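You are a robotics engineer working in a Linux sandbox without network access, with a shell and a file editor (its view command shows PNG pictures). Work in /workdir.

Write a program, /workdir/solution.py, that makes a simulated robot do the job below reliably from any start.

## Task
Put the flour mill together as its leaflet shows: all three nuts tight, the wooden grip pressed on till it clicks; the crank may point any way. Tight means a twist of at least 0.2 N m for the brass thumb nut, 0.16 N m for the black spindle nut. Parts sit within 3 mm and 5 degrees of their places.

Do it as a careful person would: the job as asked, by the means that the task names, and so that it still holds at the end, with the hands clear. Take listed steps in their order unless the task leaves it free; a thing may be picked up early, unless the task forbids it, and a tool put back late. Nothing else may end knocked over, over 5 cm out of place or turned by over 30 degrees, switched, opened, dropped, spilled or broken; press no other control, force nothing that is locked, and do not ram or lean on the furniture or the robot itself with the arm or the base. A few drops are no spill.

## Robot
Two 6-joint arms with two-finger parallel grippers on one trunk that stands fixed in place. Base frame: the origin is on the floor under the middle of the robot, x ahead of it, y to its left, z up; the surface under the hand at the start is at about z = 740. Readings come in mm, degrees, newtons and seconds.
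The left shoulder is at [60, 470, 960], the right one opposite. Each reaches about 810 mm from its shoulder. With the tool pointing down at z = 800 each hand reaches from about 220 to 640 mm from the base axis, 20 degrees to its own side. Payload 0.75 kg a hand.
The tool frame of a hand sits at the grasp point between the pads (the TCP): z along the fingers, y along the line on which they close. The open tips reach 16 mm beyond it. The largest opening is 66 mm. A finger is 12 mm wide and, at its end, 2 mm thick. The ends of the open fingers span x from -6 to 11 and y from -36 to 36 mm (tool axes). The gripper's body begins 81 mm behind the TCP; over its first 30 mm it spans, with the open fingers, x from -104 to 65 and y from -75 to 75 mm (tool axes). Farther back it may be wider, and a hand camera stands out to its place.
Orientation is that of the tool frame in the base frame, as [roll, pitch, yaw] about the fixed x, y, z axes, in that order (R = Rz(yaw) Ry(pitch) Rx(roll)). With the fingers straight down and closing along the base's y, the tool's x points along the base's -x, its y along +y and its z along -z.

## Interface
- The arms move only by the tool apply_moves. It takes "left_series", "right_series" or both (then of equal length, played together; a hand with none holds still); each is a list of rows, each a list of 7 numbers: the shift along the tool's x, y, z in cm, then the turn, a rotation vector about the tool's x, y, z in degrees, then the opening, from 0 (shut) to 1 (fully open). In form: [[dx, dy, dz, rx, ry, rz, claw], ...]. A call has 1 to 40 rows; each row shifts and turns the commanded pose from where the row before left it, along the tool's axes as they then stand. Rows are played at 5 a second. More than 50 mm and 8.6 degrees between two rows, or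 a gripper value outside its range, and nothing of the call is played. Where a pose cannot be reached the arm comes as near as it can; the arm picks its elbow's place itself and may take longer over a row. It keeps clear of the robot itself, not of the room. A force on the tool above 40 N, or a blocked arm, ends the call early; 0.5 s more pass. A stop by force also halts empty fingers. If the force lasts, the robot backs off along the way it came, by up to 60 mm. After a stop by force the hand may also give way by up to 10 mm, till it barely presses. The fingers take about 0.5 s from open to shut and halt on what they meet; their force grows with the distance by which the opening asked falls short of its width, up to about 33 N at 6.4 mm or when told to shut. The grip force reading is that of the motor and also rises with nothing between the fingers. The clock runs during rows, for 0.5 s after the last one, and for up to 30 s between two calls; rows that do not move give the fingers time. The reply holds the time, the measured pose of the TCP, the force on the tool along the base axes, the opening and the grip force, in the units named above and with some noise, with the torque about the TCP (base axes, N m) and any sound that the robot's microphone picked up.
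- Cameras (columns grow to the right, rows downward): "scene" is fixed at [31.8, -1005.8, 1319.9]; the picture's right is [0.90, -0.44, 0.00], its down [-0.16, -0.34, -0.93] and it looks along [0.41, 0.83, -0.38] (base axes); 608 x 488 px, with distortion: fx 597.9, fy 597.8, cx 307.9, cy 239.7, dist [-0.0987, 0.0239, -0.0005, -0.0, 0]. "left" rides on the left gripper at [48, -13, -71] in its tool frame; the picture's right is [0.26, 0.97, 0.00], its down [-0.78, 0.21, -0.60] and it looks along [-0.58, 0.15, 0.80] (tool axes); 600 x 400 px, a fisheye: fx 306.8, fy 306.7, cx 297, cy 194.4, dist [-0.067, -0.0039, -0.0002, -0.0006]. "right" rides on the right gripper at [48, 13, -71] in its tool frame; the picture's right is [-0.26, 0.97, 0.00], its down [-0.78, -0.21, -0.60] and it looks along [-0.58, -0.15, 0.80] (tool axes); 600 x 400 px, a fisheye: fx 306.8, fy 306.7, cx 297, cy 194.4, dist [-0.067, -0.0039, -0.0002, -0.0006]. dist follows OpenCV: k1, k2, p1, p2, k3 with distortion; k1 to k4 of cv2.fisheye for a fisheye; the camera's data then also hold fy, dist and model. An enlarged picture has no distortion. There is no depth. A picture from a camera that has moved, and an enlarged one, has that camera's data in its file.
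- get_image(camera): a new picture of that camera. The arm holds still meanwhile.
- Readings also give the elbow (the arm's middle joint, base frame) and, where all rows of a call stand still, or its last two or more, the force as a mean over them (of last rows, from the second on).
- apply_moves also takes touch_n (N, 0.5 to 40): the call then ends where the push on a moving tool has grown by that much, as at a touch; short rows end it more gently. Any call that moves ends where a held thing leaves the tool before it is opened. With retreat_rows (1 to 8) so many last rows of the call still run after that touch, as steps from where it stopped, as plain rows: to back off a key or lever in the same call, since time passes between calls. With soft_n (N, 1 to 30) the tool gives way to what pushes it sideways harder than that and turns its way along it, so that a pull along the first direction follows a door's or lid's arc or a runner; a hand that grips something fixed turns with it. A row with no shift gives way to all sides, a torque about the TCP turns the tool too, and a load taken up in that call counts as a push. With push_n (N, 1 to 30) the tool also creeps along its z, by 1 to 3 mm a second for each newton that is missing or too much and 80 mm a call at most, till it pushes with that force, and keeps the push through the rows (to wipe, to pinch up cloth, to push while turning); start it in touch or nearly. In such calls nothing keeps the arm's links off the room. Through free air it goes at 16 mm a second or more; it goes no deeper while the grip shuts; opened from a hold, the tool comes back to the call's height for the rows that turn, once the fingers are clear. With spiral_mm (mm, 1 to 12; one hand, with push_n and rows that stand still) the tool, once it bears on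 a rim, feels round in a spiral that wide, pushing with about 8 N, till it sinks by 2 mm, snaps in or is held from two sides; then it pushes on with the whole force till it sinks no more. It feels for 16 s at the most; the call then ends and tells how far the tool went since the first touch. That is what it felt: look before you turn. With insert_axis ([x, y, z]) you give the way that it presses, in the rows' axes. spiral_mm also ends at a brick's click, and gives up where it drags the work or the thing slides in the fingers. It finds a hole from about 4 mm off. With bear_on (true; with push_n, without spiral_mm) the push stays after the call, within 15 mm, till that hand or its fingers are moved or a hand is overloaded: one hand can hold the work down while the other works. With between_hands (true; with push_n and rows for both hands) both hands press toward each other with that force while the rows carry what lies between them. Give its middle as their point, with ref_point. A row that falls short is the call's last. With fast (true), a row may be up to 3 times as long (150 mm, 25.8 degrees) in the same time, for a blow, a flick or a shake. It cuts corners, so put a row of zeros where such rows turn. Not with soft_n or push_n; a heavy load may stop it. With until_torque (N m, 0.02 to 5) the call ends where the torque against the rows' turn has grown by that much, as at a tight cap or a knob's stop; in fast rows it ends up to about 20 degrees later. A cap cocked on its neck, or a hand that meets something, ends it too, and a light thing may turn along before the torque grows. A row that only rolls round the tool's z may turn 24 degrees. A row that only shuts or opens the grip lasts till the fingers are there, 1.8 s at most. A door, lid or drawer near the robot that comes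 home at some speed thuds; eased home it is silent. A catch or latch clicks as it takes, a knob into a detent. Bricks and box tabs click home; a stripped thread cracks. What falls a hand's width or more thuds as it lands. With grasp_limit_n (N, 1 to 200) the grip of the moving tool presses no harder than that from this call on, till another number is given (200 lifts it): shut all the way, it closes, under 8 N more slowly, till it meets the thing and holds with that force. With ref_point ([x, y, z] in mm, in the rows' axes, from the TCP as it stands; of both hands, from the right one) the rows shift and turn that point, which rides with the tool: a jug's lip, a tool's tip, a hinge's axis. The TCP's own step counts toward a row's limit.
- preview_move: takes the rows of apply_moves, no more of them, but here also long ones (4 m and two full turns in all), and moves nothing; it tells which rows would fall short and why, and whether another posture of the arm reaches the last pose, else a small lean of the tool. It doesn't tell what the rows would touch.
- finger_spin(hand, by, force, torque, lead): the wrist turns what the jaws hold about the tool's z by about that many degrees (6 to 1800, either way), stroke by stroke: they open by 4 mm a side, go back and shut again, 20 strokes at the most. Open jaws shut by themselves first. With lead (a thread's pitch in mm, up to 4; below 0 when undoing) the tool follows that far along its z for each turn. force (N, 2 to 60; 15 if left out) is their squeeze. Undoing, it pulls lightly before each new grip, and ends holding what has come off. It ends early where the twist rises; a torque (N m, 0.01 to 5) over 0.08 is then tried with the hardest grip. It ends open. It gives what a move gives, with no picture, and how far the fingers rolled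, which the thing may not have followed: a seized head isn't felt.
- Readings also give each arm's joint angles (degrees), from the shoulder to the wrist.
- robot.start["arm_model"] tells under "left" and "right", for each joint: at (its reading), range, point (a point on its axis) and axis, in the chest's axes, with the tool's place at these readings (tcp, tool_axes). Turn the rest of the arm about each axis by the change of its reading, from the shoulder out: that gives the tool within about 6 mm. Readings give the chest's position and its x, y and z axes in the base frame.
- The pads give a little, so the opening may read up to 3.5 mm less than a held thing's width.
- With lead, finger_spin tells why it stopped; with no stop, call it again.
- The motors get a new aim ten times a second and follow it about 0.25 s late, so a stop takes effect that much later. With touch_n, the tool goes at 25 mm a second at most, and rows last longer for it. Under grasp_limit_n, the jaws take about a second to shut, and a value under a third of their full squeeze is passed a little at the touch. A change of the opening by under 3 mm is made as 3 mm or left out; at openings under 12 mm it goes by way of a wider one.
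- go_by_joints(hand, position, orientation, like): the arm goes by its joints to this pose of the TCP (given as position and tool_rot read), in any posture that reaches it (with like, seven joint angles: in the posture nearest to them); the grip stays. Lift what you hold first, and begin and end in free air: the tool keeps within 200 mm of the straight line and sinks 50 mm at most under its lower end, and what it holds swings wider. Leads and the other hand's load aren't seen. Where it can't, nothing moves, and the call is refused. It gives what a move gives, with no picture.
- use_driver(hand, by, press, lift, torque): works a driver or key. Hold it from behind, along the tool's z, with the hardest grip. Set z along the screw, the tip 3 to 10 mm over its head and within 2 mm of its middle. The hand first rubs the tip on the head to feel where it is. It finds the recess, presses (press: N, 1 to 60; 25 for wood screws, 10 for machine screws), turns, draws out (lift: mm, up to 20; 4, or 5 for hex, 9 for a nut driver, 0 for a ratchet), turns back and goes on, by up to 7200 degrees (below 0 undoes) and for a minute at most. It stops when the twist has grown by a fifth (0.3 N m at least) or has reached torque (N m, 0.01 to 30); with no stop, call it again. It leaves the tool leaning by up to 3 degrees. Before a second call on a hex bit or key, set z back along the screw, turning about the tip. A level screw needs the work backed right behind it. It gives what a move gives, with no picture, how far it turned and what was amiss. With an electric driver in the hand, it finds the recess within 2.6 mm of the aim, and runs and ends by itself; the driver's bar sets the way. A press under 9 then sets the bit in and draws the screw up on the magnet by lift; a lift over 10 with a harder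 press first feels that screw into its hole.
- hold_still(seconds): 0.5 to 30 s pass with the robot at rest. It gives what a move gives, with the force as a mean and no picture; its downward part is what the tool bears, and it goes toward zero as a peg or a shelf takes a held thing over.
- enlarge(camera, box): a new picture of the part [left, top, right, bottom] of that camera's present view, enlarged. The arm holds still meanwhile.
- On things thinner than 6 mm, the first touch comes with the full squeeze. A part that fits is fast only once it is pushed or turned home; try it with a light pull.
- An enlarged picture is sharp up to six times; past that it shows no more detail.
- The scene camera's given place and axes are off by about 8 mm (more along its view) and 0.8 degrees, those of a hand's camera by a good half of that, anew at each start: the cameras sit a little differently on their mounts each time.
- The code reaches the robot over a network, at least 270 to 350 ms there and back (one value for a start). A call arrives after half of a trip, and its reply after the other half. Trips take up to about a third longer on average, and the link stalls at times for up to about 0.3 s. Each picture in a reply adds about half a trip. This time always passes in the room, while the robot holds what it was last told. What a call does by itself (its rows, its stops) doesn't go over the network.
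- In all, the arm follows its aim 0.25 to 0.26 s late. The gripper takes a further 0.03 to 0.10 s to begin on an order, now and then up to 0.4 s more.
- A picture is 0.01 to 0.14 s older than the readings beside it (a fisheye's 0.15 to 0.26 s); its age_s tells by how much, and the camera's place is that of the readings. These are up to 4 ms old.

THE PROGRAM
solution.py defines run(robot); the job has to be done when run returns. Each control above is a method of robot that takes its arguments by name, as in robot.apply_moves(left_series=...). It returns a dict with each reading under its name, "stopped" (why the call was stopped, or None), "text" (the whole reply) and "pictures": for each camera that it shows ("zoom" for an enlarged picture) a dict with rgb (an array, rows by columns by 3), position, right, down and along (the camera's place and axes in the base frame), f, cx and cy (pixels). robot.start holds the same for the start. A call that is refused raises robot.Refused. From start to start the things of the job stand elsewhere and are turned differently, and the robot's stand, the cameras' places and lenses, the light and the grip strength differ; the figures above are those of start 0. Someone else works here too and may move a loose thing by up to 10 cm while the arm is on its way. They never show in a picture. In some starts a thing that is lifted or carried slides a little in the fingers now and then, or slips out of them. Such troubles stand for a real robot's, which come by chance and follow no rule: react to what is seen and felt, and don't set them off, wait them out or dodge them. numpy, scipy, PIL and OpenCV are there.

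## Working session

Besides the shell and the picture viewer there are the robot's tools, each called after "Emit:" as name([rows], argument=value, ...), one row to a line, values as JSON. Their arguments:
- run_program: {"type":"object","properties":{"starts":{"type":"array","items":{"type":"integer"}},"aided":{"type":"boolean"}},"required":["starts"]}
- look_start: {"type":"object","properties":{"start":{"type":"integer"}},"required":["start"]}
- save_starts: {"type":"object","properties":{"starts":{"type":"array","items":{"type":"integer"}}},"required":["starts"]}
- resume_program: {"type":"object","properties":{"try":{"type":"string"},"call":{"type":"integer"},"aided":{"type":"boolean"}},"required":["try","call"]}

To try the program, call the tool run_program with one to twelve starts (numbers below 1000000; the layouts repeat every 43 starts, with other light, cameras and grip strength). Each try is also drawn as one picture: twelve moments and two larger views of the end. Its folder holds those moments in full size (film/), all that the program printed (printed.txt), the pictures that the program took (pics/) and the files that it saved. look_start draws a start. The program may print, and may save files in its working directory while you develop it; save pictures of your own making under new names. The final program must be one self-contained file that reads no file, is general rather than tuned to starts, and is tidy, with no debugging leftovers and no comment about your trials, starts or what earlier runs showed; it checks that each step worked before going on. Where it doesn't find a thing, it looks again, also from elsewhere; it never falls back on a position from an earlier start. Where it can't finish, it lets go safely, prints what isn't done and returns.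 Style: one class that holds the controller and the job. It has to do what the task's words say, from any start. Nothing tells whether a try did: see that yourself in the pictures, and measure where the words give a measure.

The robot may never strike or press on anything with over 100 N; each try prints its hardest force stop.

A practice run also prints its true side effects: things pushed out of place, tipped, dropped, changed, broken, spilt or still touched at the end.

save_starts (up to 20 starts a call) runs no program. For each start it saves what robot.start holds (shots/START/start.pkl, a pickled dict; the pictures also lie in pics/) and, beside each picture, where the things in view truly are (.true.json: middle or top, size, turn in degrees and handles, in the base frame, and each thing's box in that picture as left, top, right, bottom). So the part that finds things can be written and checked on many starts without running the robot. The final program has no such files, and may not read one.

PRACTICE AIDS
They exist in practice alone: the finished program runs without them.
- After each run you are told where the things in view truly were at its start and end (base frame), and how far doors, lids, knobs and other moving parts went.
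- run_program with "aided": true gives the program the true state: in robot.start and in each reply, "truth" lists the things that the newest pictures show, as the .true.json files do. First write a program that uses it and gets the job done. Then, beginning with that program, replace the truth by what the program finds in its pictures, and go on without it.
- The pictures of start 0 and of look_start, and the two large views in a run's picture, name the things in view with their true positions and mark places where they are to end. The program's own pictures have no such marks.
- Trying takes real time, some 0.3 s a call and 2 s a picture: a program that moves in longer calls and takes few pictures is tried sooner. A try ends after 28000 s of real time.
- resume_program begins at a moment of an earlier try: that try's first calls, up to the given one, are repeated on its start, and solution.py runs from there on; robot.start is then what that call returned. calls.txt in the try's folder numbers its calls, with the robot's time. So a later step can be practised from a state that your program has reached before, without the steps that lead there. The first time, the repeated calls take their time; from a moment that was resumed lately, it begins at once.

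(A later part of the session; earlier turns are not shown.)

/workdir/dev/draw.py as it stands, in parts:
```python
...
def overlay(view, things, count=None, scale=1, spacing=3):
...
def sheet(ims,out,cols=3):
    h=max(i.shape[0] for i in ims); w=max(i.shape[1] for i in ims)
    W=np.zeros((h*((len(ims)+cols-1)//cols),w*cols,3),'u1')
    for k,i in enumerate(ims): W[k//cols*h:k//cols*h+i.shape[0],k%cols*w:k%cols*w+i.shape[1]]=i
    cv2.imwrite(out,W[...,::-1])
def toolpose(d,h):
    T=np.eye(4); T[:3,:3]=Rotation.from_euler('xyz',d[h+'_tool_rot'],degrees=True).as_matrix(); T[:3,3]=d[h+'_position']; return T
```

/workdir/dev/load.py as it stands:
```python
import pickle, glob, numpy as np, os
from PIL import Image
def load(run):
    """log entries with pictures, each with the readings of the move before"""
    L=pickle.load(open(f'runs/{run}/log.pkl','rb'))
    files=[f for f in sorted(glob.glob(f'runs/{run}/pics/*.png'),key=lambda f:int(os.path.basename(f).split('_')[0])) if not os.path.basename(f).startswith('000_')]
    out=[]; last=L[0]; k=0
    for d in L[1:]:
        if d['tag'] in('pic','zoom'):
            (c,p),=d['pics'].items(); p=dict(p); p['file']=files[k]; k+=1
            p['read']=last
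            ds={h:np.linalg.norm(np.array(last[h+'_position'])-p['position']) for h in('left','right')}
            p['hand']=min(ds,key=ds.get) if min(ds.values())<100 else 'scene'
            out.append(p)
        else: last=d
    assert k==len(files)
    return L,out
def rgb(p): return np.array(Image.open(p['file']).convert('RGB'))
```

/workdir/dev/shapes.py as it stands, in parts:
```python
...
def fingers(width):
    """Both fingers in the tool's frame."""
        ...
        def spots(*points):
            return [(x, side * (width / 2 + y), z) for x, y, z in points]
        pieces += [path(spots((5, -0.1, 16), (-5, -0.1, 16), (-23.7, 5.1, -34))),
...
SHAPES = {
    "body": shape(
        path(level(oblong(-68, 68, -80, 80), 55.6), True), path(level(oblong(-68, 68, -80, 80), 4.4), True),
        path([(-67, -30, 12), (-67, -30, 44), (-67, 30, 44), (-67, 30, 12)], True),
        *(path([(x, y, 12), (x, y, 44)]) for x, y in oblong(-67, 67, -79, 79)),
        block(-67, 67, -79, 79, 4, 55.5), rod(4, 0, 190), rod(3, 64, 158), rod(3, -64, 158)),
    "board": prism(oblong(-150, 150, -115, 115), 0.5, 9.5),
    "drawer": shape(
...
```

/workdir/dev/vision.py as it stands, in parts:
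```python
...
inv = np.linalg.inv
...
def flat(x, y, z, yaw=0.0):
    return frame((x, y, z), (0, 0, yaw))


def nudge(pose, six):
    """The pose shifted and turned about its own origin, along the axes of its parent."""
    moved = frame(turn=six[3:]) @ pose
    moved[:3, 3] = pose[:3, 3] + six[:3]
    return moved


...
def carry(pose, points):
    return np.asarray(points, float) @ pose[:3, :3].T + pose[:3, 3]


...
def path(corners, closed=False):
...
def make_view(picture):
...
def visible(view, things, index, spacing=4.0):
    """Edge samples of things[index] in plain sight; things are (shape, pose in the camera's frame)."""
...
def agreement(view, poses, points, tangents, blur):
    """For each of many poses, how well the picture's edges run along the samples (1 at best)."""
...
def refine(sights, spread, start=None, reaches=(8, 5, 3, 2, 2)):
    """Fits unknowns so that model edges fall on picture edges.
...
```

View /tmp/a.png

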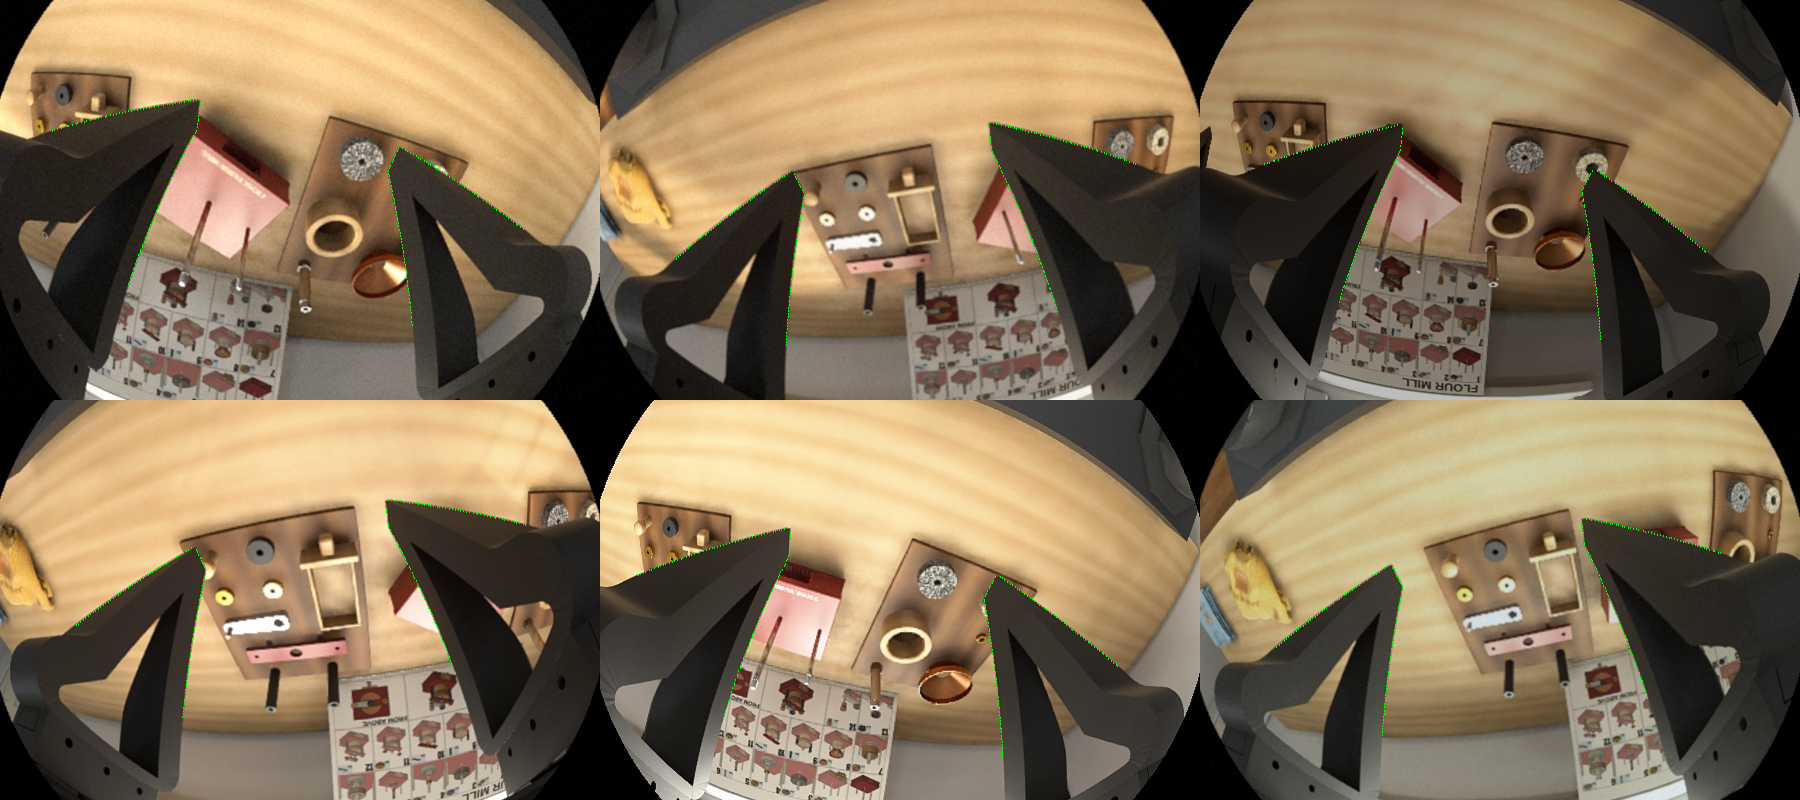

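```bash
cd /workdir; sed -i 's/return \[(x, side \* (width \/ 2 + y), z) for x, y, z in points\]/return [(x + 2.8, side * (width \/ 2 + y), z) for x, y, z in points]/; s/oblong(-150, 150, -115, 115), 0.5, 9.5/oblong(-145, 145, -115, 115), 0.5, 9.5/' dev/shapes.py
cat > dev/truth.py <<'EOF'
from shapes import *
NAMES={'red mill body':'body','flour drawer':'drawer','grey millstone':'grey stone','brass bush':'bush','drive shaft':'shaft','beige millstone':'beige stone','wooden stone casing':'casing','copper hopper':'hopper','black pillar':'pillar','red bridge bar':'bridge','mill crank':'crank','brass thumb nut':'thumb nut','black spindle nut':'spindle nut','wooden crank grip':'grip'}
def world(truth):
    out=[]
    for t in truth:
        if t['name'] not in NAMES: continue
        n=NAMES[t['name']]; T=flat(*t['centre'][:2],t['foot_top_z'][0],t['yaw']+90)
        if n=='crank': T=T@flat(2,38,0)
        out.append((n,T))
        if n=='grey stone': out.append(('board',T@flat(105,60,-10)))
        if n=='bridge': out.append(('board',T@flat(-65,0,-18)))
    return out
def fit_mount(v,M,width):
    F=fingers(width); P,T=visible(v,[(F,inv(M))],0)
    G=np.array([(a,b,c,0,0,0) for a in range(-10,11,1) for b in range(-8,9,1) for c in range(-9,10,3)],float)
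    sc=agreement(v,[inv(nudge(M,g)) for g in G],P,T,2.0)
    return refine([(v,lambda x:[(F,inv(nudge(M,x)))],1)],[4,4,4,.4,.4,.4],G[sc.argmax()],reaches=(5,3,2,2)).unknowns
EOF
cat > /tmp/cal.py <<'EOF'
import sys; sys.path.insert(0,'dev')
from load import *; from draw import *; from truth import *
np.set_printoptions(precision=1, suppress=True, linewidth=200)
run=sys.argv[1]
L,P=load(run); Wd=world(L[0]['truth']); out=[]; ims=[]
for h in('left','right'):
    Q=[p for p in P if p['hand']==h][:44]; mo=None
    for pf,pz in zip(Q[::2],Q[1::2]):
        vf,vz=[make_view(dict(p,rgb=rgb(p))) for p in(pf,pz)]
        tool=toolpose(pf['read'],h); M=inv(tool)@vf.given; F=fingers(pf['read'][h+'_width'])
        if mo is None: mo=fit_mount(vf,M,pf['read'][h+'_width']); print(h,'mount',mo)
        M=nudge(M,mo)
        def stage(x):
            C=inv(nudge(tool,x)@M); return [(SHAPES[n],C@T) for n,T in Wd]+[(F,inv(M))]
        th=stage(np.zeros(6)); S=[visible(vf,th,k,5) for k in range(len(Wd))]
        Pw=np.vstack([carry(T,s[0]) for (n,T),s in zip(Wd,S)]); Tw=np.vstack([s[1]@T[:3,:3].T for (n,T),s in zip(Wd,S)])
        G=np.array([(0,0,z,a,b,c) for a in np.arange(-9,9.1,.75) for b in np.arange(-9,9.1,.75) for c in range(-6,7,2) for z in(-10,0)])
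        sc=agreement(vf,[inv(nudge(tool,g)@M) for g in G],Pw[::2],Tw[::2],2.5)
        r=refine([(vf,stage,len(Wd))],[10,10,10,5,5,5],G[sc.argmax()],reaches=(10,8,6,4,3))
        r=refine([(vf,stage,len(Wd)),(vz,stage,len(Wd))],[10,10,10,5,5,5],r.unknowns,reaches=(4,3,2,2))
        sh=np.average(r.shares,weights=r.sizes); q=np.array(pf['read'][h+'_joint angles'])[[0,1,3,4,5,6]]
        out.append(dict(h=h,read=pf['read'],x=r.unknowns,share=sh,mo=mo,M=M,cov=r.covariance))
        if len(sys.argv)>2: print(h[0],q,r.unknowns,round(sh,2))
        if len(out) in (2,3,13,24,25,35): ims.append(overlay(vz,stage(r.unknowns),len(Wd)))
pickle.dump((L[0],out),open(f'/tmp/cal_{run}.pkl','wb')); sheet(ims,f'/tmp/{run}.png',3)
EOF
(python3 /tmp/cal.py 006_start5 &  python3 /tmp/cal.py 006_start0 v; wait; python3 /tmp/cal.py 006_start11)
```

```text
left mount [ 0.   0.6 -4.7 -0.2  0.1  0.3]
right mount [-3.7 -0.3  3.1  0.2  0.2 -0.1]
left mount [-5.   1.2 -0.1 -0.5  0.   0.3]
l [29.6 19.9 97.9  0.5 62.5 29.5] [-1.8 -0.   0.9 -1.7  0.9  2.6] 0.8
l [31.4 29.9 91.9  0.5 58.4 11.5] [-1.5  0.7  1.2 -1.6  0.9  3. ] 0.76
l [22.4 33.4 77.6  0.6 68.8 22. ] [-0.6  0.6  1.2 -2.1  0.7  2.3] 0.82
l [21.3 54.9 32.1  0.6 93.  31.1] [-0.4  1.2  1.4 -2.3  0.8  1.1] 0.88
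l [ 16.9  31.3  81.1   0.8  68.7 -33.3] [-1.3  0.8  0.9 -2.7  0.3  2.4] 0.84
l [34.5 35.2 72.   0.4 72.4 74.3] [-1.1  1.   0.2 -1.5  1.3  2.1] 0.88
l [29.6 20.2 96.2 -8.6 51.9 34.2] [-1.6  2.  -0.8 -1.7  0.8  2.7] 0.83
l [ 20.7  64.2  14.8   6.4 114.9  22.4] [-0.3  1.7  2.2 -2.2  0.7  0.6] 0.86
l [25.3 28.3 70.2  0.7 82.5 25. ] [-2.   0.1  0.6 -2.1  0.7  1.7] 0.86
l [29.3 21.2 97.4  0.7 62.1 28.9] [-1.6  0.2  1.2 -1.7  0.9  2.7] 0.83
l [39.2 30.1 61.6  0.4 88.1 39. ] [-2.6  1.   0.1 -1.7  1.1  1.4] 0.8
l [ 45.1  54.9  16.1   0.3 108.8  44.9] [-1.5  2.3  0.7 -1.5  1.2  0.4] 0.83
l [ 45.1  55.2  15.7   0.3 108.9  44.9] [-1.4  2.3  0.6 -1.6  1.2  0.4] 0.82
l [ 45.1  55.8  14.1   0.3 109.7  44.9] [-1.4  2.1  0.8 -1.5  1.2  0.4] 0.83
l [40.3 37.3 58.9  0.2 84.9 -4.7] [-2.6  2.   0.3 -2.1  1.1  1.7] 0.83
l [ 40.2  36.9  55.9   0.3  88.4 -49.8] [-2.1  2.1  0.8 -2.5  1.5  1.5] 0.83
l [49.1 48.7 35.9  0.2 95.  88.6] [-2.1  2.3 -0.6 -1.1  1.7  0.8] 0.86
l [ 43.5  59.9  15.2  10.  113.2  52.6] [-1.3  2.6  2.1 -1.6  1.2  0.4] 0.8
l [ 58.1  29.6  74.  -16.2  70.7  67.9] [-2.9  4.  -3.3 -1.1  1.5  2. ] 0.87
l [57.7 33.1 80.2 -2.6 65.4 64.3] [-2.1  2.9 -1.  -1.1  1.4  2.3] 0.87
l [59.2 39.7 85.7 -2.7 53.5 66.4] [-0.7  2.6  0.3 -0.7  1.6  3. ] 0.84
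l [53.  33.9 62.1 -2.2 84.4 58.9] [-4.   2.6 -1.1 -1.4  1.3  1.4] 0.87
right mount [ 1.7  2.3  2.4 -0.2 -0.   0.3]
r [29.8 20.2 97.8  0.5 62.3 29.4] [ 0.1 -3.6  1.3  0.1  2.2  1. ] 0.73
r [31.6 30.2 91.6  0.6 58.9 11.5] [-0.7 -3.8  1.6  0.   2.1  1. ] 0.69
r [22.5 33.8 77.   0.8 69.5 21.8] [ 0.5 -3.1  1.6  0.6  2.4  1.2] 0.69
r [21.3 56.2 29.7  0.9 94.6 31.2] [-1.5 -3.7  1.1  0.5  2.1  1.9] 0.67
r [ 17.1  31.6  81.    0.6  68.8 -33.3] [-0.2 -3.   0.7  1.1  2.3  1.3] 0.76
r [34.5 35.7 71.4  0.6 73.1 74. ] [ 1.7 -3.3  1.  -0.6  2.3  1.1] 0.71
r [29.8 20.5 96.3 -8.4 51.9 34.5] [ 0.5 -5.7 -0.1 -0.2  2.2  0.8] 0.73
r [ 20.8  63.3  17.6   6.3 113.6  22.6] [-8.2  2.2  1.7  0.9  2.3  2.8] 0.73
r [25.3 28.7 69.8  0.7 82.8 25.1] [ 1.3 -2.8  1.5  0.4  2.5  1.4] 0.77
r [29.4 21.5 97.2  0.7 62.3 29. ] [-0.  -3.5  1.1  0.2  2.2  1. ] 0.71
r [39.3 30.5 60.9  0.5 88.6 39.1] [ 0.8 -4.3  1.1 -0.4  2.1  1.7] 0.8
r [ 45.7  55.5  15.3   0.4 109.6  45.2] [ -2.2 -11.   -7.6  -1.4   2.5   2.3] 0.6
r [ 45.4  55.7  14.8   0.4 109.6  45.2] [-2.7 -8.5 -1.6 -0.7  1.7  2.3] 0.74
r [ 45.5  56.   14.4   0.4 109.9  45.3] [-2.4 -9.3 -1.4 -0.6  1.7  2.3] 0.74
r [40.8 37.6 58.8  0.2 85.1 -4.2] [ 0.8 -4.9  1.3 -0.1  2.3  1.5] 0.76
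r [ 40.7  37.1  56.    0.4  88.5 -49.6] [ 0.9 -5.2  2.  -0.2  2.6  1.6] 0.81
r [49.2 49.1 35.3  0.4 95.4 89. ] [ 2.1 -5.7 -0.2 -1.1  1.9  1.8] 0.8
r [ 43.6  62.3  12.2  10.6 115.4  52.3] [ 0.1 -8.1 10.8  1.2 -0.   2.5] 0.6
r [ 58.1  29.4  74.9 -15.8  70.2  67. ] [ 1.2 -7.3 -3.1 -1.8  1.3  0.8] 0.78
r [58.  33.1 80.4 -2.1 65.8 63.5] [ 2.  -6.7 -0.2 -1.2  1.6  1.2] 0.82
r [59.5 39.6 85.9 -2.2 53.8 65.4] [ 2.  -5.7  1.  -1.4  1.8  0.7] 0.72
r [53.2 33.6 62.4 -1.8 84.8 58. ] [ 1.  -6.1 -0.1 -1.   1.8  1.5] 0.81
left mount [-10.9  -1.6   9.8  -0.    0.4  -0.2]
right mount [-5.1 -5.1  7.2  0.   0.4  0.3]
```

View /tmp/006_start0.png

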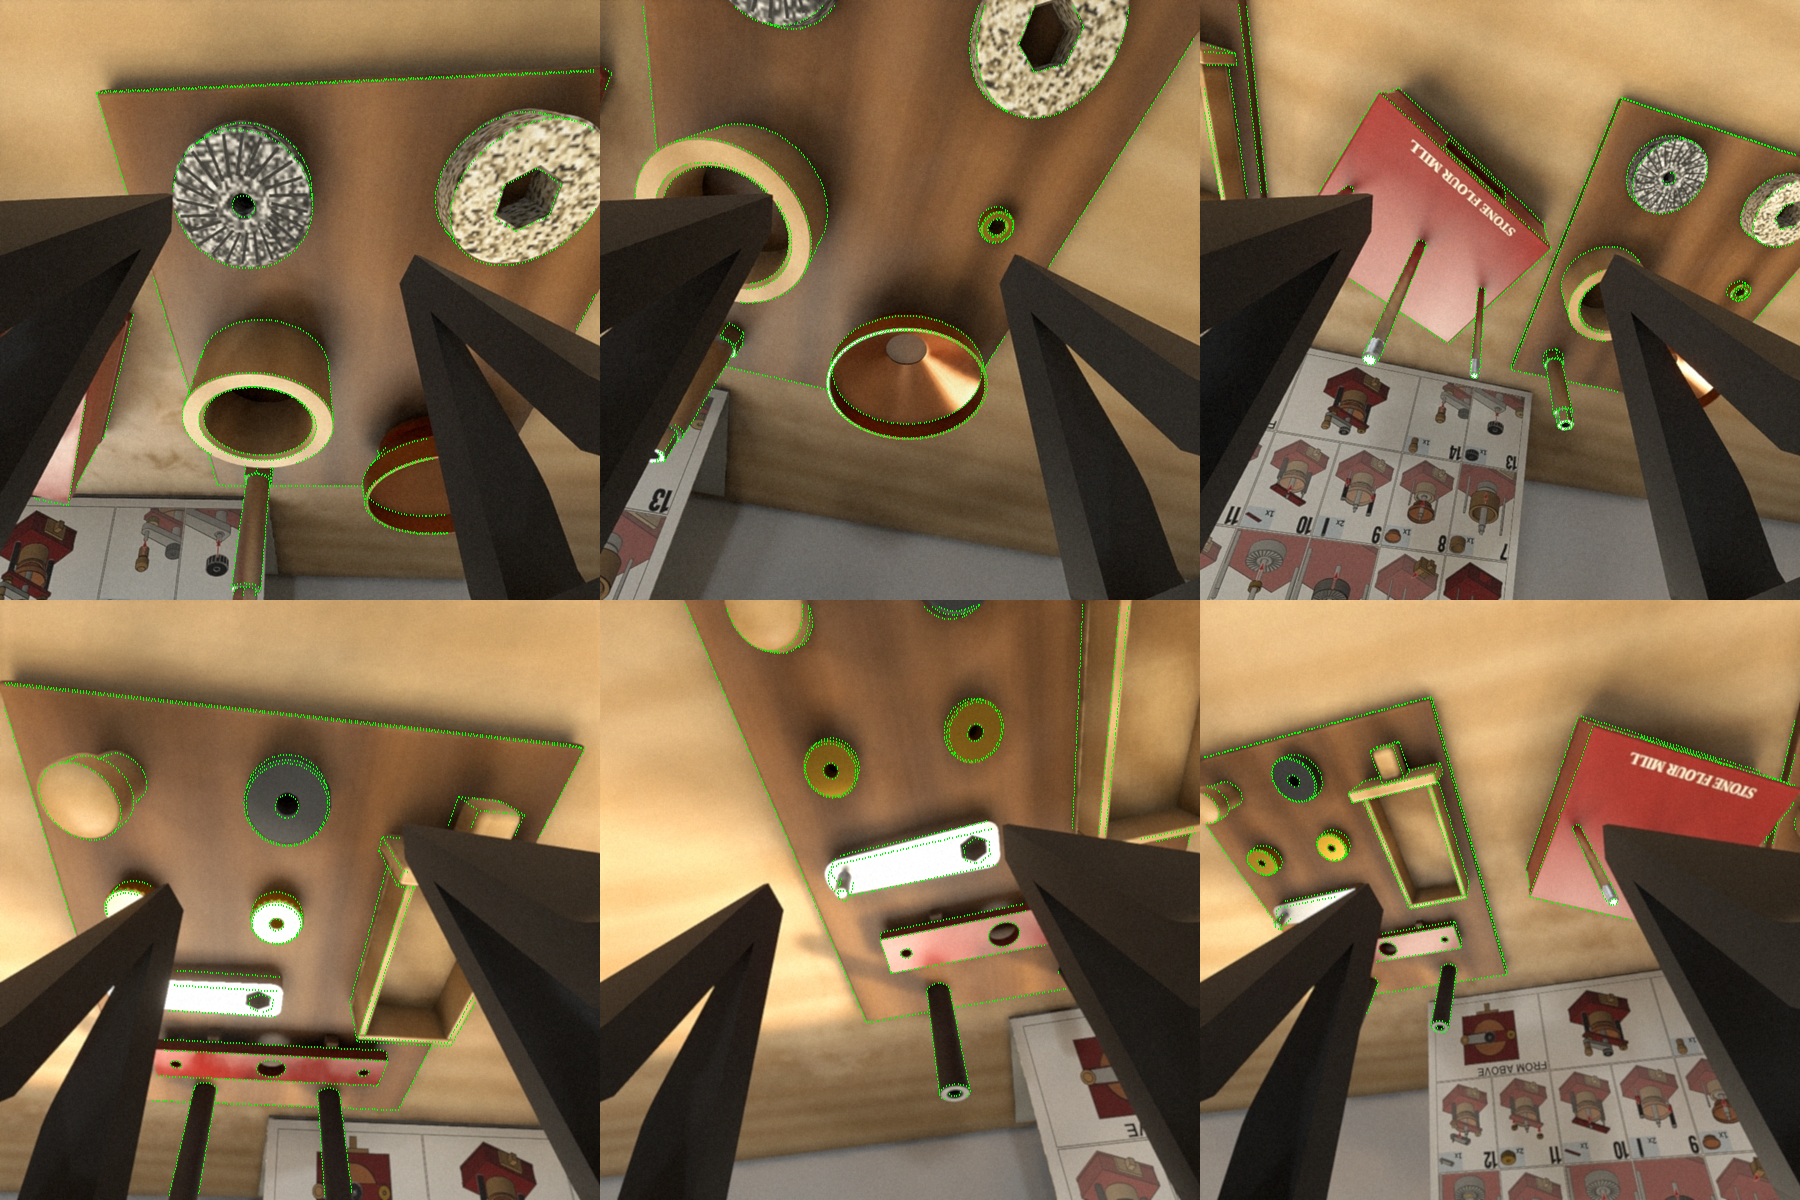

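```bash
cd /workdir; ls dev runs shots; wc -l dev/*.py
```

```text
dev:
base0.py
draw.py
kin.py
load.py
mont.py
shapes.py
truth.py
vision.py

runs:
002_start0
004_start0
005_start12
005_start7
006_start0
006_start11
006_start5
007_start11
008_start11
009_start11
010_start3

shots:
0
1
10
11
12
13
14
15
16
17
18
19
2
3
4
43
44
45
46
47
48
5
6
7
8
9
   52 dev/base0.py
   17 dev/draw.py
   30 dev/kin.py
   18 dev/load.py
   13 dev/mont.py
   63 dev/shapes.py
   17 dev/truth.py
  297 dev/vision.py
  507 total
```

```bash
cd /workdir; cat dev/vision.py
```

```text
from types import SimpleNamespace as Record

import cv2
import numpy as np
from scipy.spatial import ConvexHull
from scipy.spatial.transform import Rotation

X, Y, Z = np.eye(3)
inv = np.linalg.inv
norm = np.linalg.norm


# ---------------------------------------------------------------- frames (4 x 4; mm and degrees)

def frame(shift=(0, 0, 0), turn=(0, 0, 0)):
    pose = np.eye(4)
    pose[:3, :3] = cv2.Rodrigues(np.radians(np.array(turn, float)))[0]
    pose[:3, 3] = shift
    return pose


def flat(x, y, z, yaw=0.0):
    return frame((x, y, z), (0, 0, yaw))


def nudge(pose, six):
    """The pose shifted and turned about its own origin, along the axes of its parent."""
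    moved = frame(turn=six[3:]) @ pose
    moved[:3, 3] = pose[:3, 3] + six[:3]
    return moved


def gap(pose, start):
    """The six numbers that nudge start to pose."""
    turn = Rotation.from_matrix(pose[:3, :3] @ start[:3, :3].T).as_rotvec(degrees=True)
    return np.r_[pose[:3, 3] - start[:3, 3], turn]


def carry(pose, points):
    return np.asarray(points, float) @ pose[:3, :3].T + pose[:3, 3]


def heading(pose):
    return np.degrees(np.arctan2(pose[1, 0], pose[0, 0]))


def lean(pose):
    return np.degrees(np.arccos(np.clip(pose[2, 2], -1, 1)))


def wrap(angle, period=360.0):
    return (angle + period / 2) % period - period / 2


# ---------------------------------------------------------------- shapes: edges to match, solids that hide

def shape(*pieces, lines=(), walls=(), solids=()):
    """Joins pieces; lines are (points, tangents), walls are cone sides that show as silhouettes."""
    return Record(lines=[*lines, *(k for p in pieces for k in p.lines)],
                  walls=[*walls, *(k for p in pieces for k in p.walls)],
                  solids=[*solids, *(k for p in pieces for k in p.solids)])


def path(corners, closed=False):
    corners = np.array(corners, float)
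    ends = np.roll(corners, -1, 0) if closed else corners[1:]
    lines = []
    for a, b in zip(corners, ends):
        count = max(int(norm(b - a) / 0.5), 1)
        along = (np.arange(count)[:, None] + 0.5) / count
        lines.append((a + along * (b - a), np.tile((b - a) / norm(b - a), (count, 1))))
    return shape(lines=lines)


def circle(radius, z, at=(0, 0), span=(0, 360)):
    angle = np.radians(np.arange(*span, np.degrees(0.5 / radius)))
    cos, sin = np.cos(angle), np.sin(angle)
    return shape(lines=[(np.c_[at[0] + radius * cos, at[1] + radius * sin, 0 * cos + z], np.c_[-sin, cos, 0 * cos])])


def hull(points):
    return shape(solids=[Record(planes=np.unique(ConvexHull(np.array(points, float)).equations.round(5), axis=0))])


def level(outline, z):
    return [(x, y, z) for x, y in outline]


def prism(outline, low, high):
    return shape(path(level(outline, low), True), path(level(outline, high), True),
                 *(path([(x, y, low), (x, y, high)]) for x, y in outline),
                 hull(level(outline, low) + level(outline, high)))


def oblong(x0, x1, y0, y1):
    return [(x0, y0), (x1, y0), (x1, y1), (x0, y1)]


def block(x0, x1, y0, y1, z0, z1):
    return hull(level(oblong(x0, x1, y0, y1), z0) + level(oblong(x0, x1, y0, y1), z1))


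def hexagon(flats):
    return [(flats / 3 ** 0.5 * np.cos(a), flats / 3 ** 0.5 * np.sin(a)) for a in np.arange(6) * np.pi / 3]


def turned(outer, bore=None, rings=(), at=(0, 0)):
    """A body of revolution from (radius, height) lists; rings are the circles that show as edges."""
    outer = np.array(outer, float)
    bore = np.array(bore or [(0, outer[0, 1]), (0, outer[-1, 1])], float)
    walls = [(*at, *a, *b) for a, b in zip(outer, outer[1:]) if b[1] - a[1] > 3]
    return shape(*(circle(r, z, at) for r, z in rings), walls=walls,
                 solids=[Record(planes=None, at=np.array(at, float), outer=outer, bore=bore)])


def outline(model, eye):
    """Points and tangents of the model's edges and silhouettes, for an eye in the model's frame."""
    lines = list(model.lines)
    for x, y, r0, z0, r1, z1 in model.walls:
        away = np.hypot(eye[0] - x, eye[1] - y)
        cos = (r0 + (r1 - r0) / (z1 - z0) * (eye[2] - z0)) / max(away, 1e-6)
        for side in (-1, 1) if abs(cos) < 1 else ():
            angle = np.arctan2(eye[1] - y, eye[0] - x) + side * np.arccos(cos)
            lines += path([(x + r * np.cos(angle), y + r * np.sin(angle), z) for r, z in ((r0, z0), (r1, z1))]).lines
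    return np.vstack([k[0] for k in lines]), np.vstack([k[1] for k in lines])


def hidden(model, points, eye, margin):
    """Which points the model, grown by margin, hides from the eye (all in the model's frame)."""
    ray = eye - points
    mask = np.zeros(len(points), bool)
    for solid in model.solids:
        planes = solid.planes
        if planes is None:
            (x, y), r = solid.at, solid.outer[:, 0].max()
            planes = np.array([[1, 0, 0, -x - r], [-1, 0, 0, x - r], [0, 1, 0, -y - r], [0, -1, 0, y - r],
                               [0, 0, 1, -solid.outer[-1, 1]], [0, 0, -1, solid.outer[0, 1]]])
        rate = ray @ planes[:, :3].T
        rate[np.abs(rate) < 1e-9] = 1e-9
        cut = (margin - points @ planes[:, :3].T - planes[:, 3]) / rate
        enter = np.where(rate < 0, cut, 0).max(1).clip(0)
        leave = np.where(rate > 0, cut, 1).min(1).clip(None, 1)
        met = np.flatnonzero(enter < leave)
        if solid.planes is None and len(met):
            steps = enter[met, None] + (leave - enter)[met, None] * np.linspace(0, 1, 24)
            probe = points[met, None] + steps[..., None] * ray[met, None]
            radius = norm(probe[..., :2] - solid.at, axis=-1)
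            bore = np.interp(probe[..., 2], solid.bore[:, 1], solid.bore[:, 0])
            beyond = radius > np.interp(probe[..., 2], solid.outer[:, 1], solid.outer[:, 0]) + margin
            met = met[~beyond.all(1) & ~((radius < bore - margin) & (bore > 0)).all(1)]
        mask[met] = True
    return mask


# ---------------------------------------------------------------- pictures

def make_view(picture):
    pose = np.eye(4)
    pose[:3, :3] = Rotation.from_matrix(np.c_[picture["right"], picture["down"], picture["along"]]).as_matrix()
    pose[:3, 3] = picture["position"]
    rgb = np.asarray(picture["rgb"], np.float32)
    return Record(given=pose, rgb=rgb, smooth=cv2.GaussianBlur(rgb, (0, 0), 0.9), fields={},
                  f=np.array([picture["f"], picture.get("fy", picture["f"])]),
                  centre=np.array([picture["cx"], picture["cy"]]),
                  model=picture.get("model"), dist=picture.get("dist"))


def project(view, points):
    """Pixels of points given in the camera's frame."""
    if view.model == "fisheye":
        off = norm(points[..., :2], axis=-1, keepdims=True) + 1e-9
        angle = np.arctan2(off, points[..., 2:])
        plane = points[..., :2] / off * angle * np.polyval([*view.dist[3::-1], 1], angle ** 2)
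    else:
        plane = points[..., :2] / np.maximum(points[..., 2:], 1e-3)
        if view.model:
            plane = plane * np.polyval([view.dist[1], view.dist[0], 1], (plane ** 2).sum(-1, keepdims=True))
    return plane * view.f + view.centre


def inside(view, pixels, border):
    height, width = view.rgb.shape[:2]
    within = (pixels > border).all(-1) & (pixels < [width - 1 - border, height - 1 - border]).all(-1)
    if view.model == "fisheye":
        within &= norm(pixels - view.centre, axis=-1) < 0.95 * view.f[0]
    return within


def read(image, pixels):
    pixels = pixels.astype(np.float32).reshape(len(pixels), -1, 2)
    return cv2.remap(image, pixels, None, cv2.INTER_LINEAR, borderMode=cv2.BORDER_REPLICATE)


def normals(view, pose, points, tangents):
    pixels = project(view, carry(pose, points))
    along = project(view, carry(pose, points + 0.5 * tangents)) - pixels
    step = norm(along, axis=-1)
    return pixels, along[..., ::-1] * [1, -1] / (step[..., None] + 1e-9), step


def visible(view, things, index, spacing=4.0):
    """Edge samples of things[index] in plain sight; things are (shape, pose in the camera's frame)."""
    model, pose = things[index]
    points, tangents = outline(model, inv(pose)[:3, 3])
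    pixels, _, step = normals(view, pose, points, tangents)
    step = np.where(inside(view, pixels, 4) & (carry(pose, points)[:, 2] > 5), np.minimum(step, spacing), 0)
    keep = np.diff(np.floor(np.cumsum(step) / spacing), prepend=0) > 0
    points, tangents = points[keep], tangents[keep]
    for k, (other, place) in enumerate(things):
        into = inv(place)
        keep = ~hidden(other, carry(into @ pose, points), into[:3, 3], -0.3 if k == index else other_margin(other))
        points, tangents = points[keep], tangents[keep]
    return points, tangents


def other_margin(model):
    return getattr(model, "margin", -0.3)


def grain(view, blur):
    """Edge directions as (cos, sin) of the double angle, near unit length on any clear edge."""
    if blur not in view.fields:
        image = cv2.GaussianBlur(np.log(view.rgb + 25), (0, 0), blur)
        dx, dy = (cv2.Sobel(image, -1, *order, scale=blur / 8) for order in ((1, 0), (0, 1)))
        xx, yy, xy = (dx * dx).sum(-1), (dy * dy).sum(-1), (dx * dy).sum(-1)
        view.fields[blur] = np.dstack([xx - yy, 2 * xy]) / (xx + yy + 0.035 ** 2)[..., None]
    return view.fields[blur]


def agreement(view, poses, points, tangents, blur):
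    """For each of many poses, how well the picture's edges run along the samples (1 at best)."""
    field, scores = grain(view, blur), []
    for first in range(0, len(poses), 1000):
        batch = np.asarray(poses[first:first + 1000], np.float32)
        turn, shift = batch[:, :3, :3].transpose(0, 2, 1), batch[:, None, :3, 3]
        pixels = project(view, points.astype(np.float32) @ turn + shift)
        along = project(view, (points + tangents).astype(np.float32) @ turn + shift) - pixels
        seen = read(field, pixels)
        u, v = along[..., 0], along[..., 1]
        score = (seen[..., 0] * (v * v - u * u) - 2 * seen[..., 1] * u * v) / (u * u + v * v + 1e-9)
        scores.append((score * inside(view, pixels, 1)).mean(1))
    return np.concatenate(scores)


def nearest_edges(view, pixels, normal, reach):
    """Offsets along the normals to the likeliest edge within reach, and how clear each is (0 to 1)."""
    across = np.arange(-reach - 1, reach + 1.01, 0.5)
    grid = (pixels[:, None, None] + across[:, None, None] * normal[:, None, None]
            + np.arange(-3, 4, 1.5)[:, None] * (normal[:, ::-1] * [1, -1])[:, None, None])
    profile = read(view.smooth, grid).reshape(len(pixels), len(across), -1, 3).mean(2)
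    slope = norm(profile[:, 2:] - profile[:, :-2], axis=-1)
    clear = slope / (slope + 1.5 + 0.02 * profile[:, 1:-1].mean(-1))
    peak = (slope[:, 1:-1] >= slope[:, :-2]) & (slope[:, 1:-1] > slope[:, 2:])
    merit = peak * clear[:, 1:-1] ** 2 * np.exp(-0.5 * (across[2:-2] / reach * 1.2) ** 2)
    row, best = np.arange(len(pixels)), merit.argmax(1) + 1
    before, top, after = slope[row, best - 1], slope[row, best], slope[row, best + 1]
    offset = across[best + 1] + (0.25 * (before - after) / (before - 2 * top + after - 1e-9)).clip(-0.5, 0.5)
    return offset, np.where(merit.max(1) > 0, clear[row, best], 0)


def refine(sights, spread, start=None, reaches=(8, 5, 3, 2, 2)):
    """Fits unknowns so that model edges fall on picture edges.

    sights: (view, stage, count), where stage(unknowns) lists the things in the camera's frame, of which the first
    count are matched and the rest only hide.  spread: the prior's deviations or covariance, round zero.
    Gives the unknowns, their covariance and, for each matched thing, its samples and the share that found an edge.
    """
    spread = np.asarray(spread, float)
    prior = inv(spread if spread.ndim == 2 else np.diag(spread ** 2))
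    unknowns = np.zeros(len(prior)) if start is None else np.array(start, float)
    for number, reach in enumerate(reaches):
        if number in (0, 2):
            samples = [[visible(view, stage(unknowns), k) for k in range(count)] for view, stage, count in sights]
        rows, offsets, weights, owners, sizes = [np.zeros((0, len(prior)))], [[]], [[]], [[]], []
        for (view, stage, _), sampled in zip(sights, samples):
            things = stage(unknowns)
            varied = [stage(unknowns + 0.01 * step) for step in np.eye(len(prior))]
            for k, (points, tangents) in enumerate(sampled):
                sizes.append(len(points))
                if len(points):
                    pixels, normal, _ = normals(view, things[k][1], points, tangents)
                    offset, clear = nearest_edges(view, pixels, normal, reach)
                    moved = np.array([project(view, carry(other[k][1], points)) for other in varied])
                    rows.append(((moved - pixels) * normal).sum(-1).T / 0.01)
                    offsets.append(offset)
                    weights.append(clear)
                    owners.append(np.full(len(points), len(sizes) - 1))
        rows, offsets, weights, owners = (np.concatenate(k) for k in (rows, offsets, weights, owners))
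        change = np.zeros(len(prior))
        for scale in (0.6 * reach, 0.4 * reach, 0.3 * reach, 0.3 * reach):
            weight = weights ** 2 / (1 + ((offsets - rows @ change) / scale) ** 2) ** 2 / 3
            information = prior + rows.T @ (weight[:, None] * rows)
            change = np.linalg.solve(information, rows.T @ (weight * offsets) - prior @ unknowns)
        unknowns = unknowns + change
    good = (np.abs(offsets - rows @ change) < 1.2) & (weights > 0.4)
    shares = [good[owners == k].sum() / max(size, 1) for k, size in enumerate(sizes)]
    return Record(unknowns=unknowns, covariance=inv(information), sizes=sizes, shares=shares)
```

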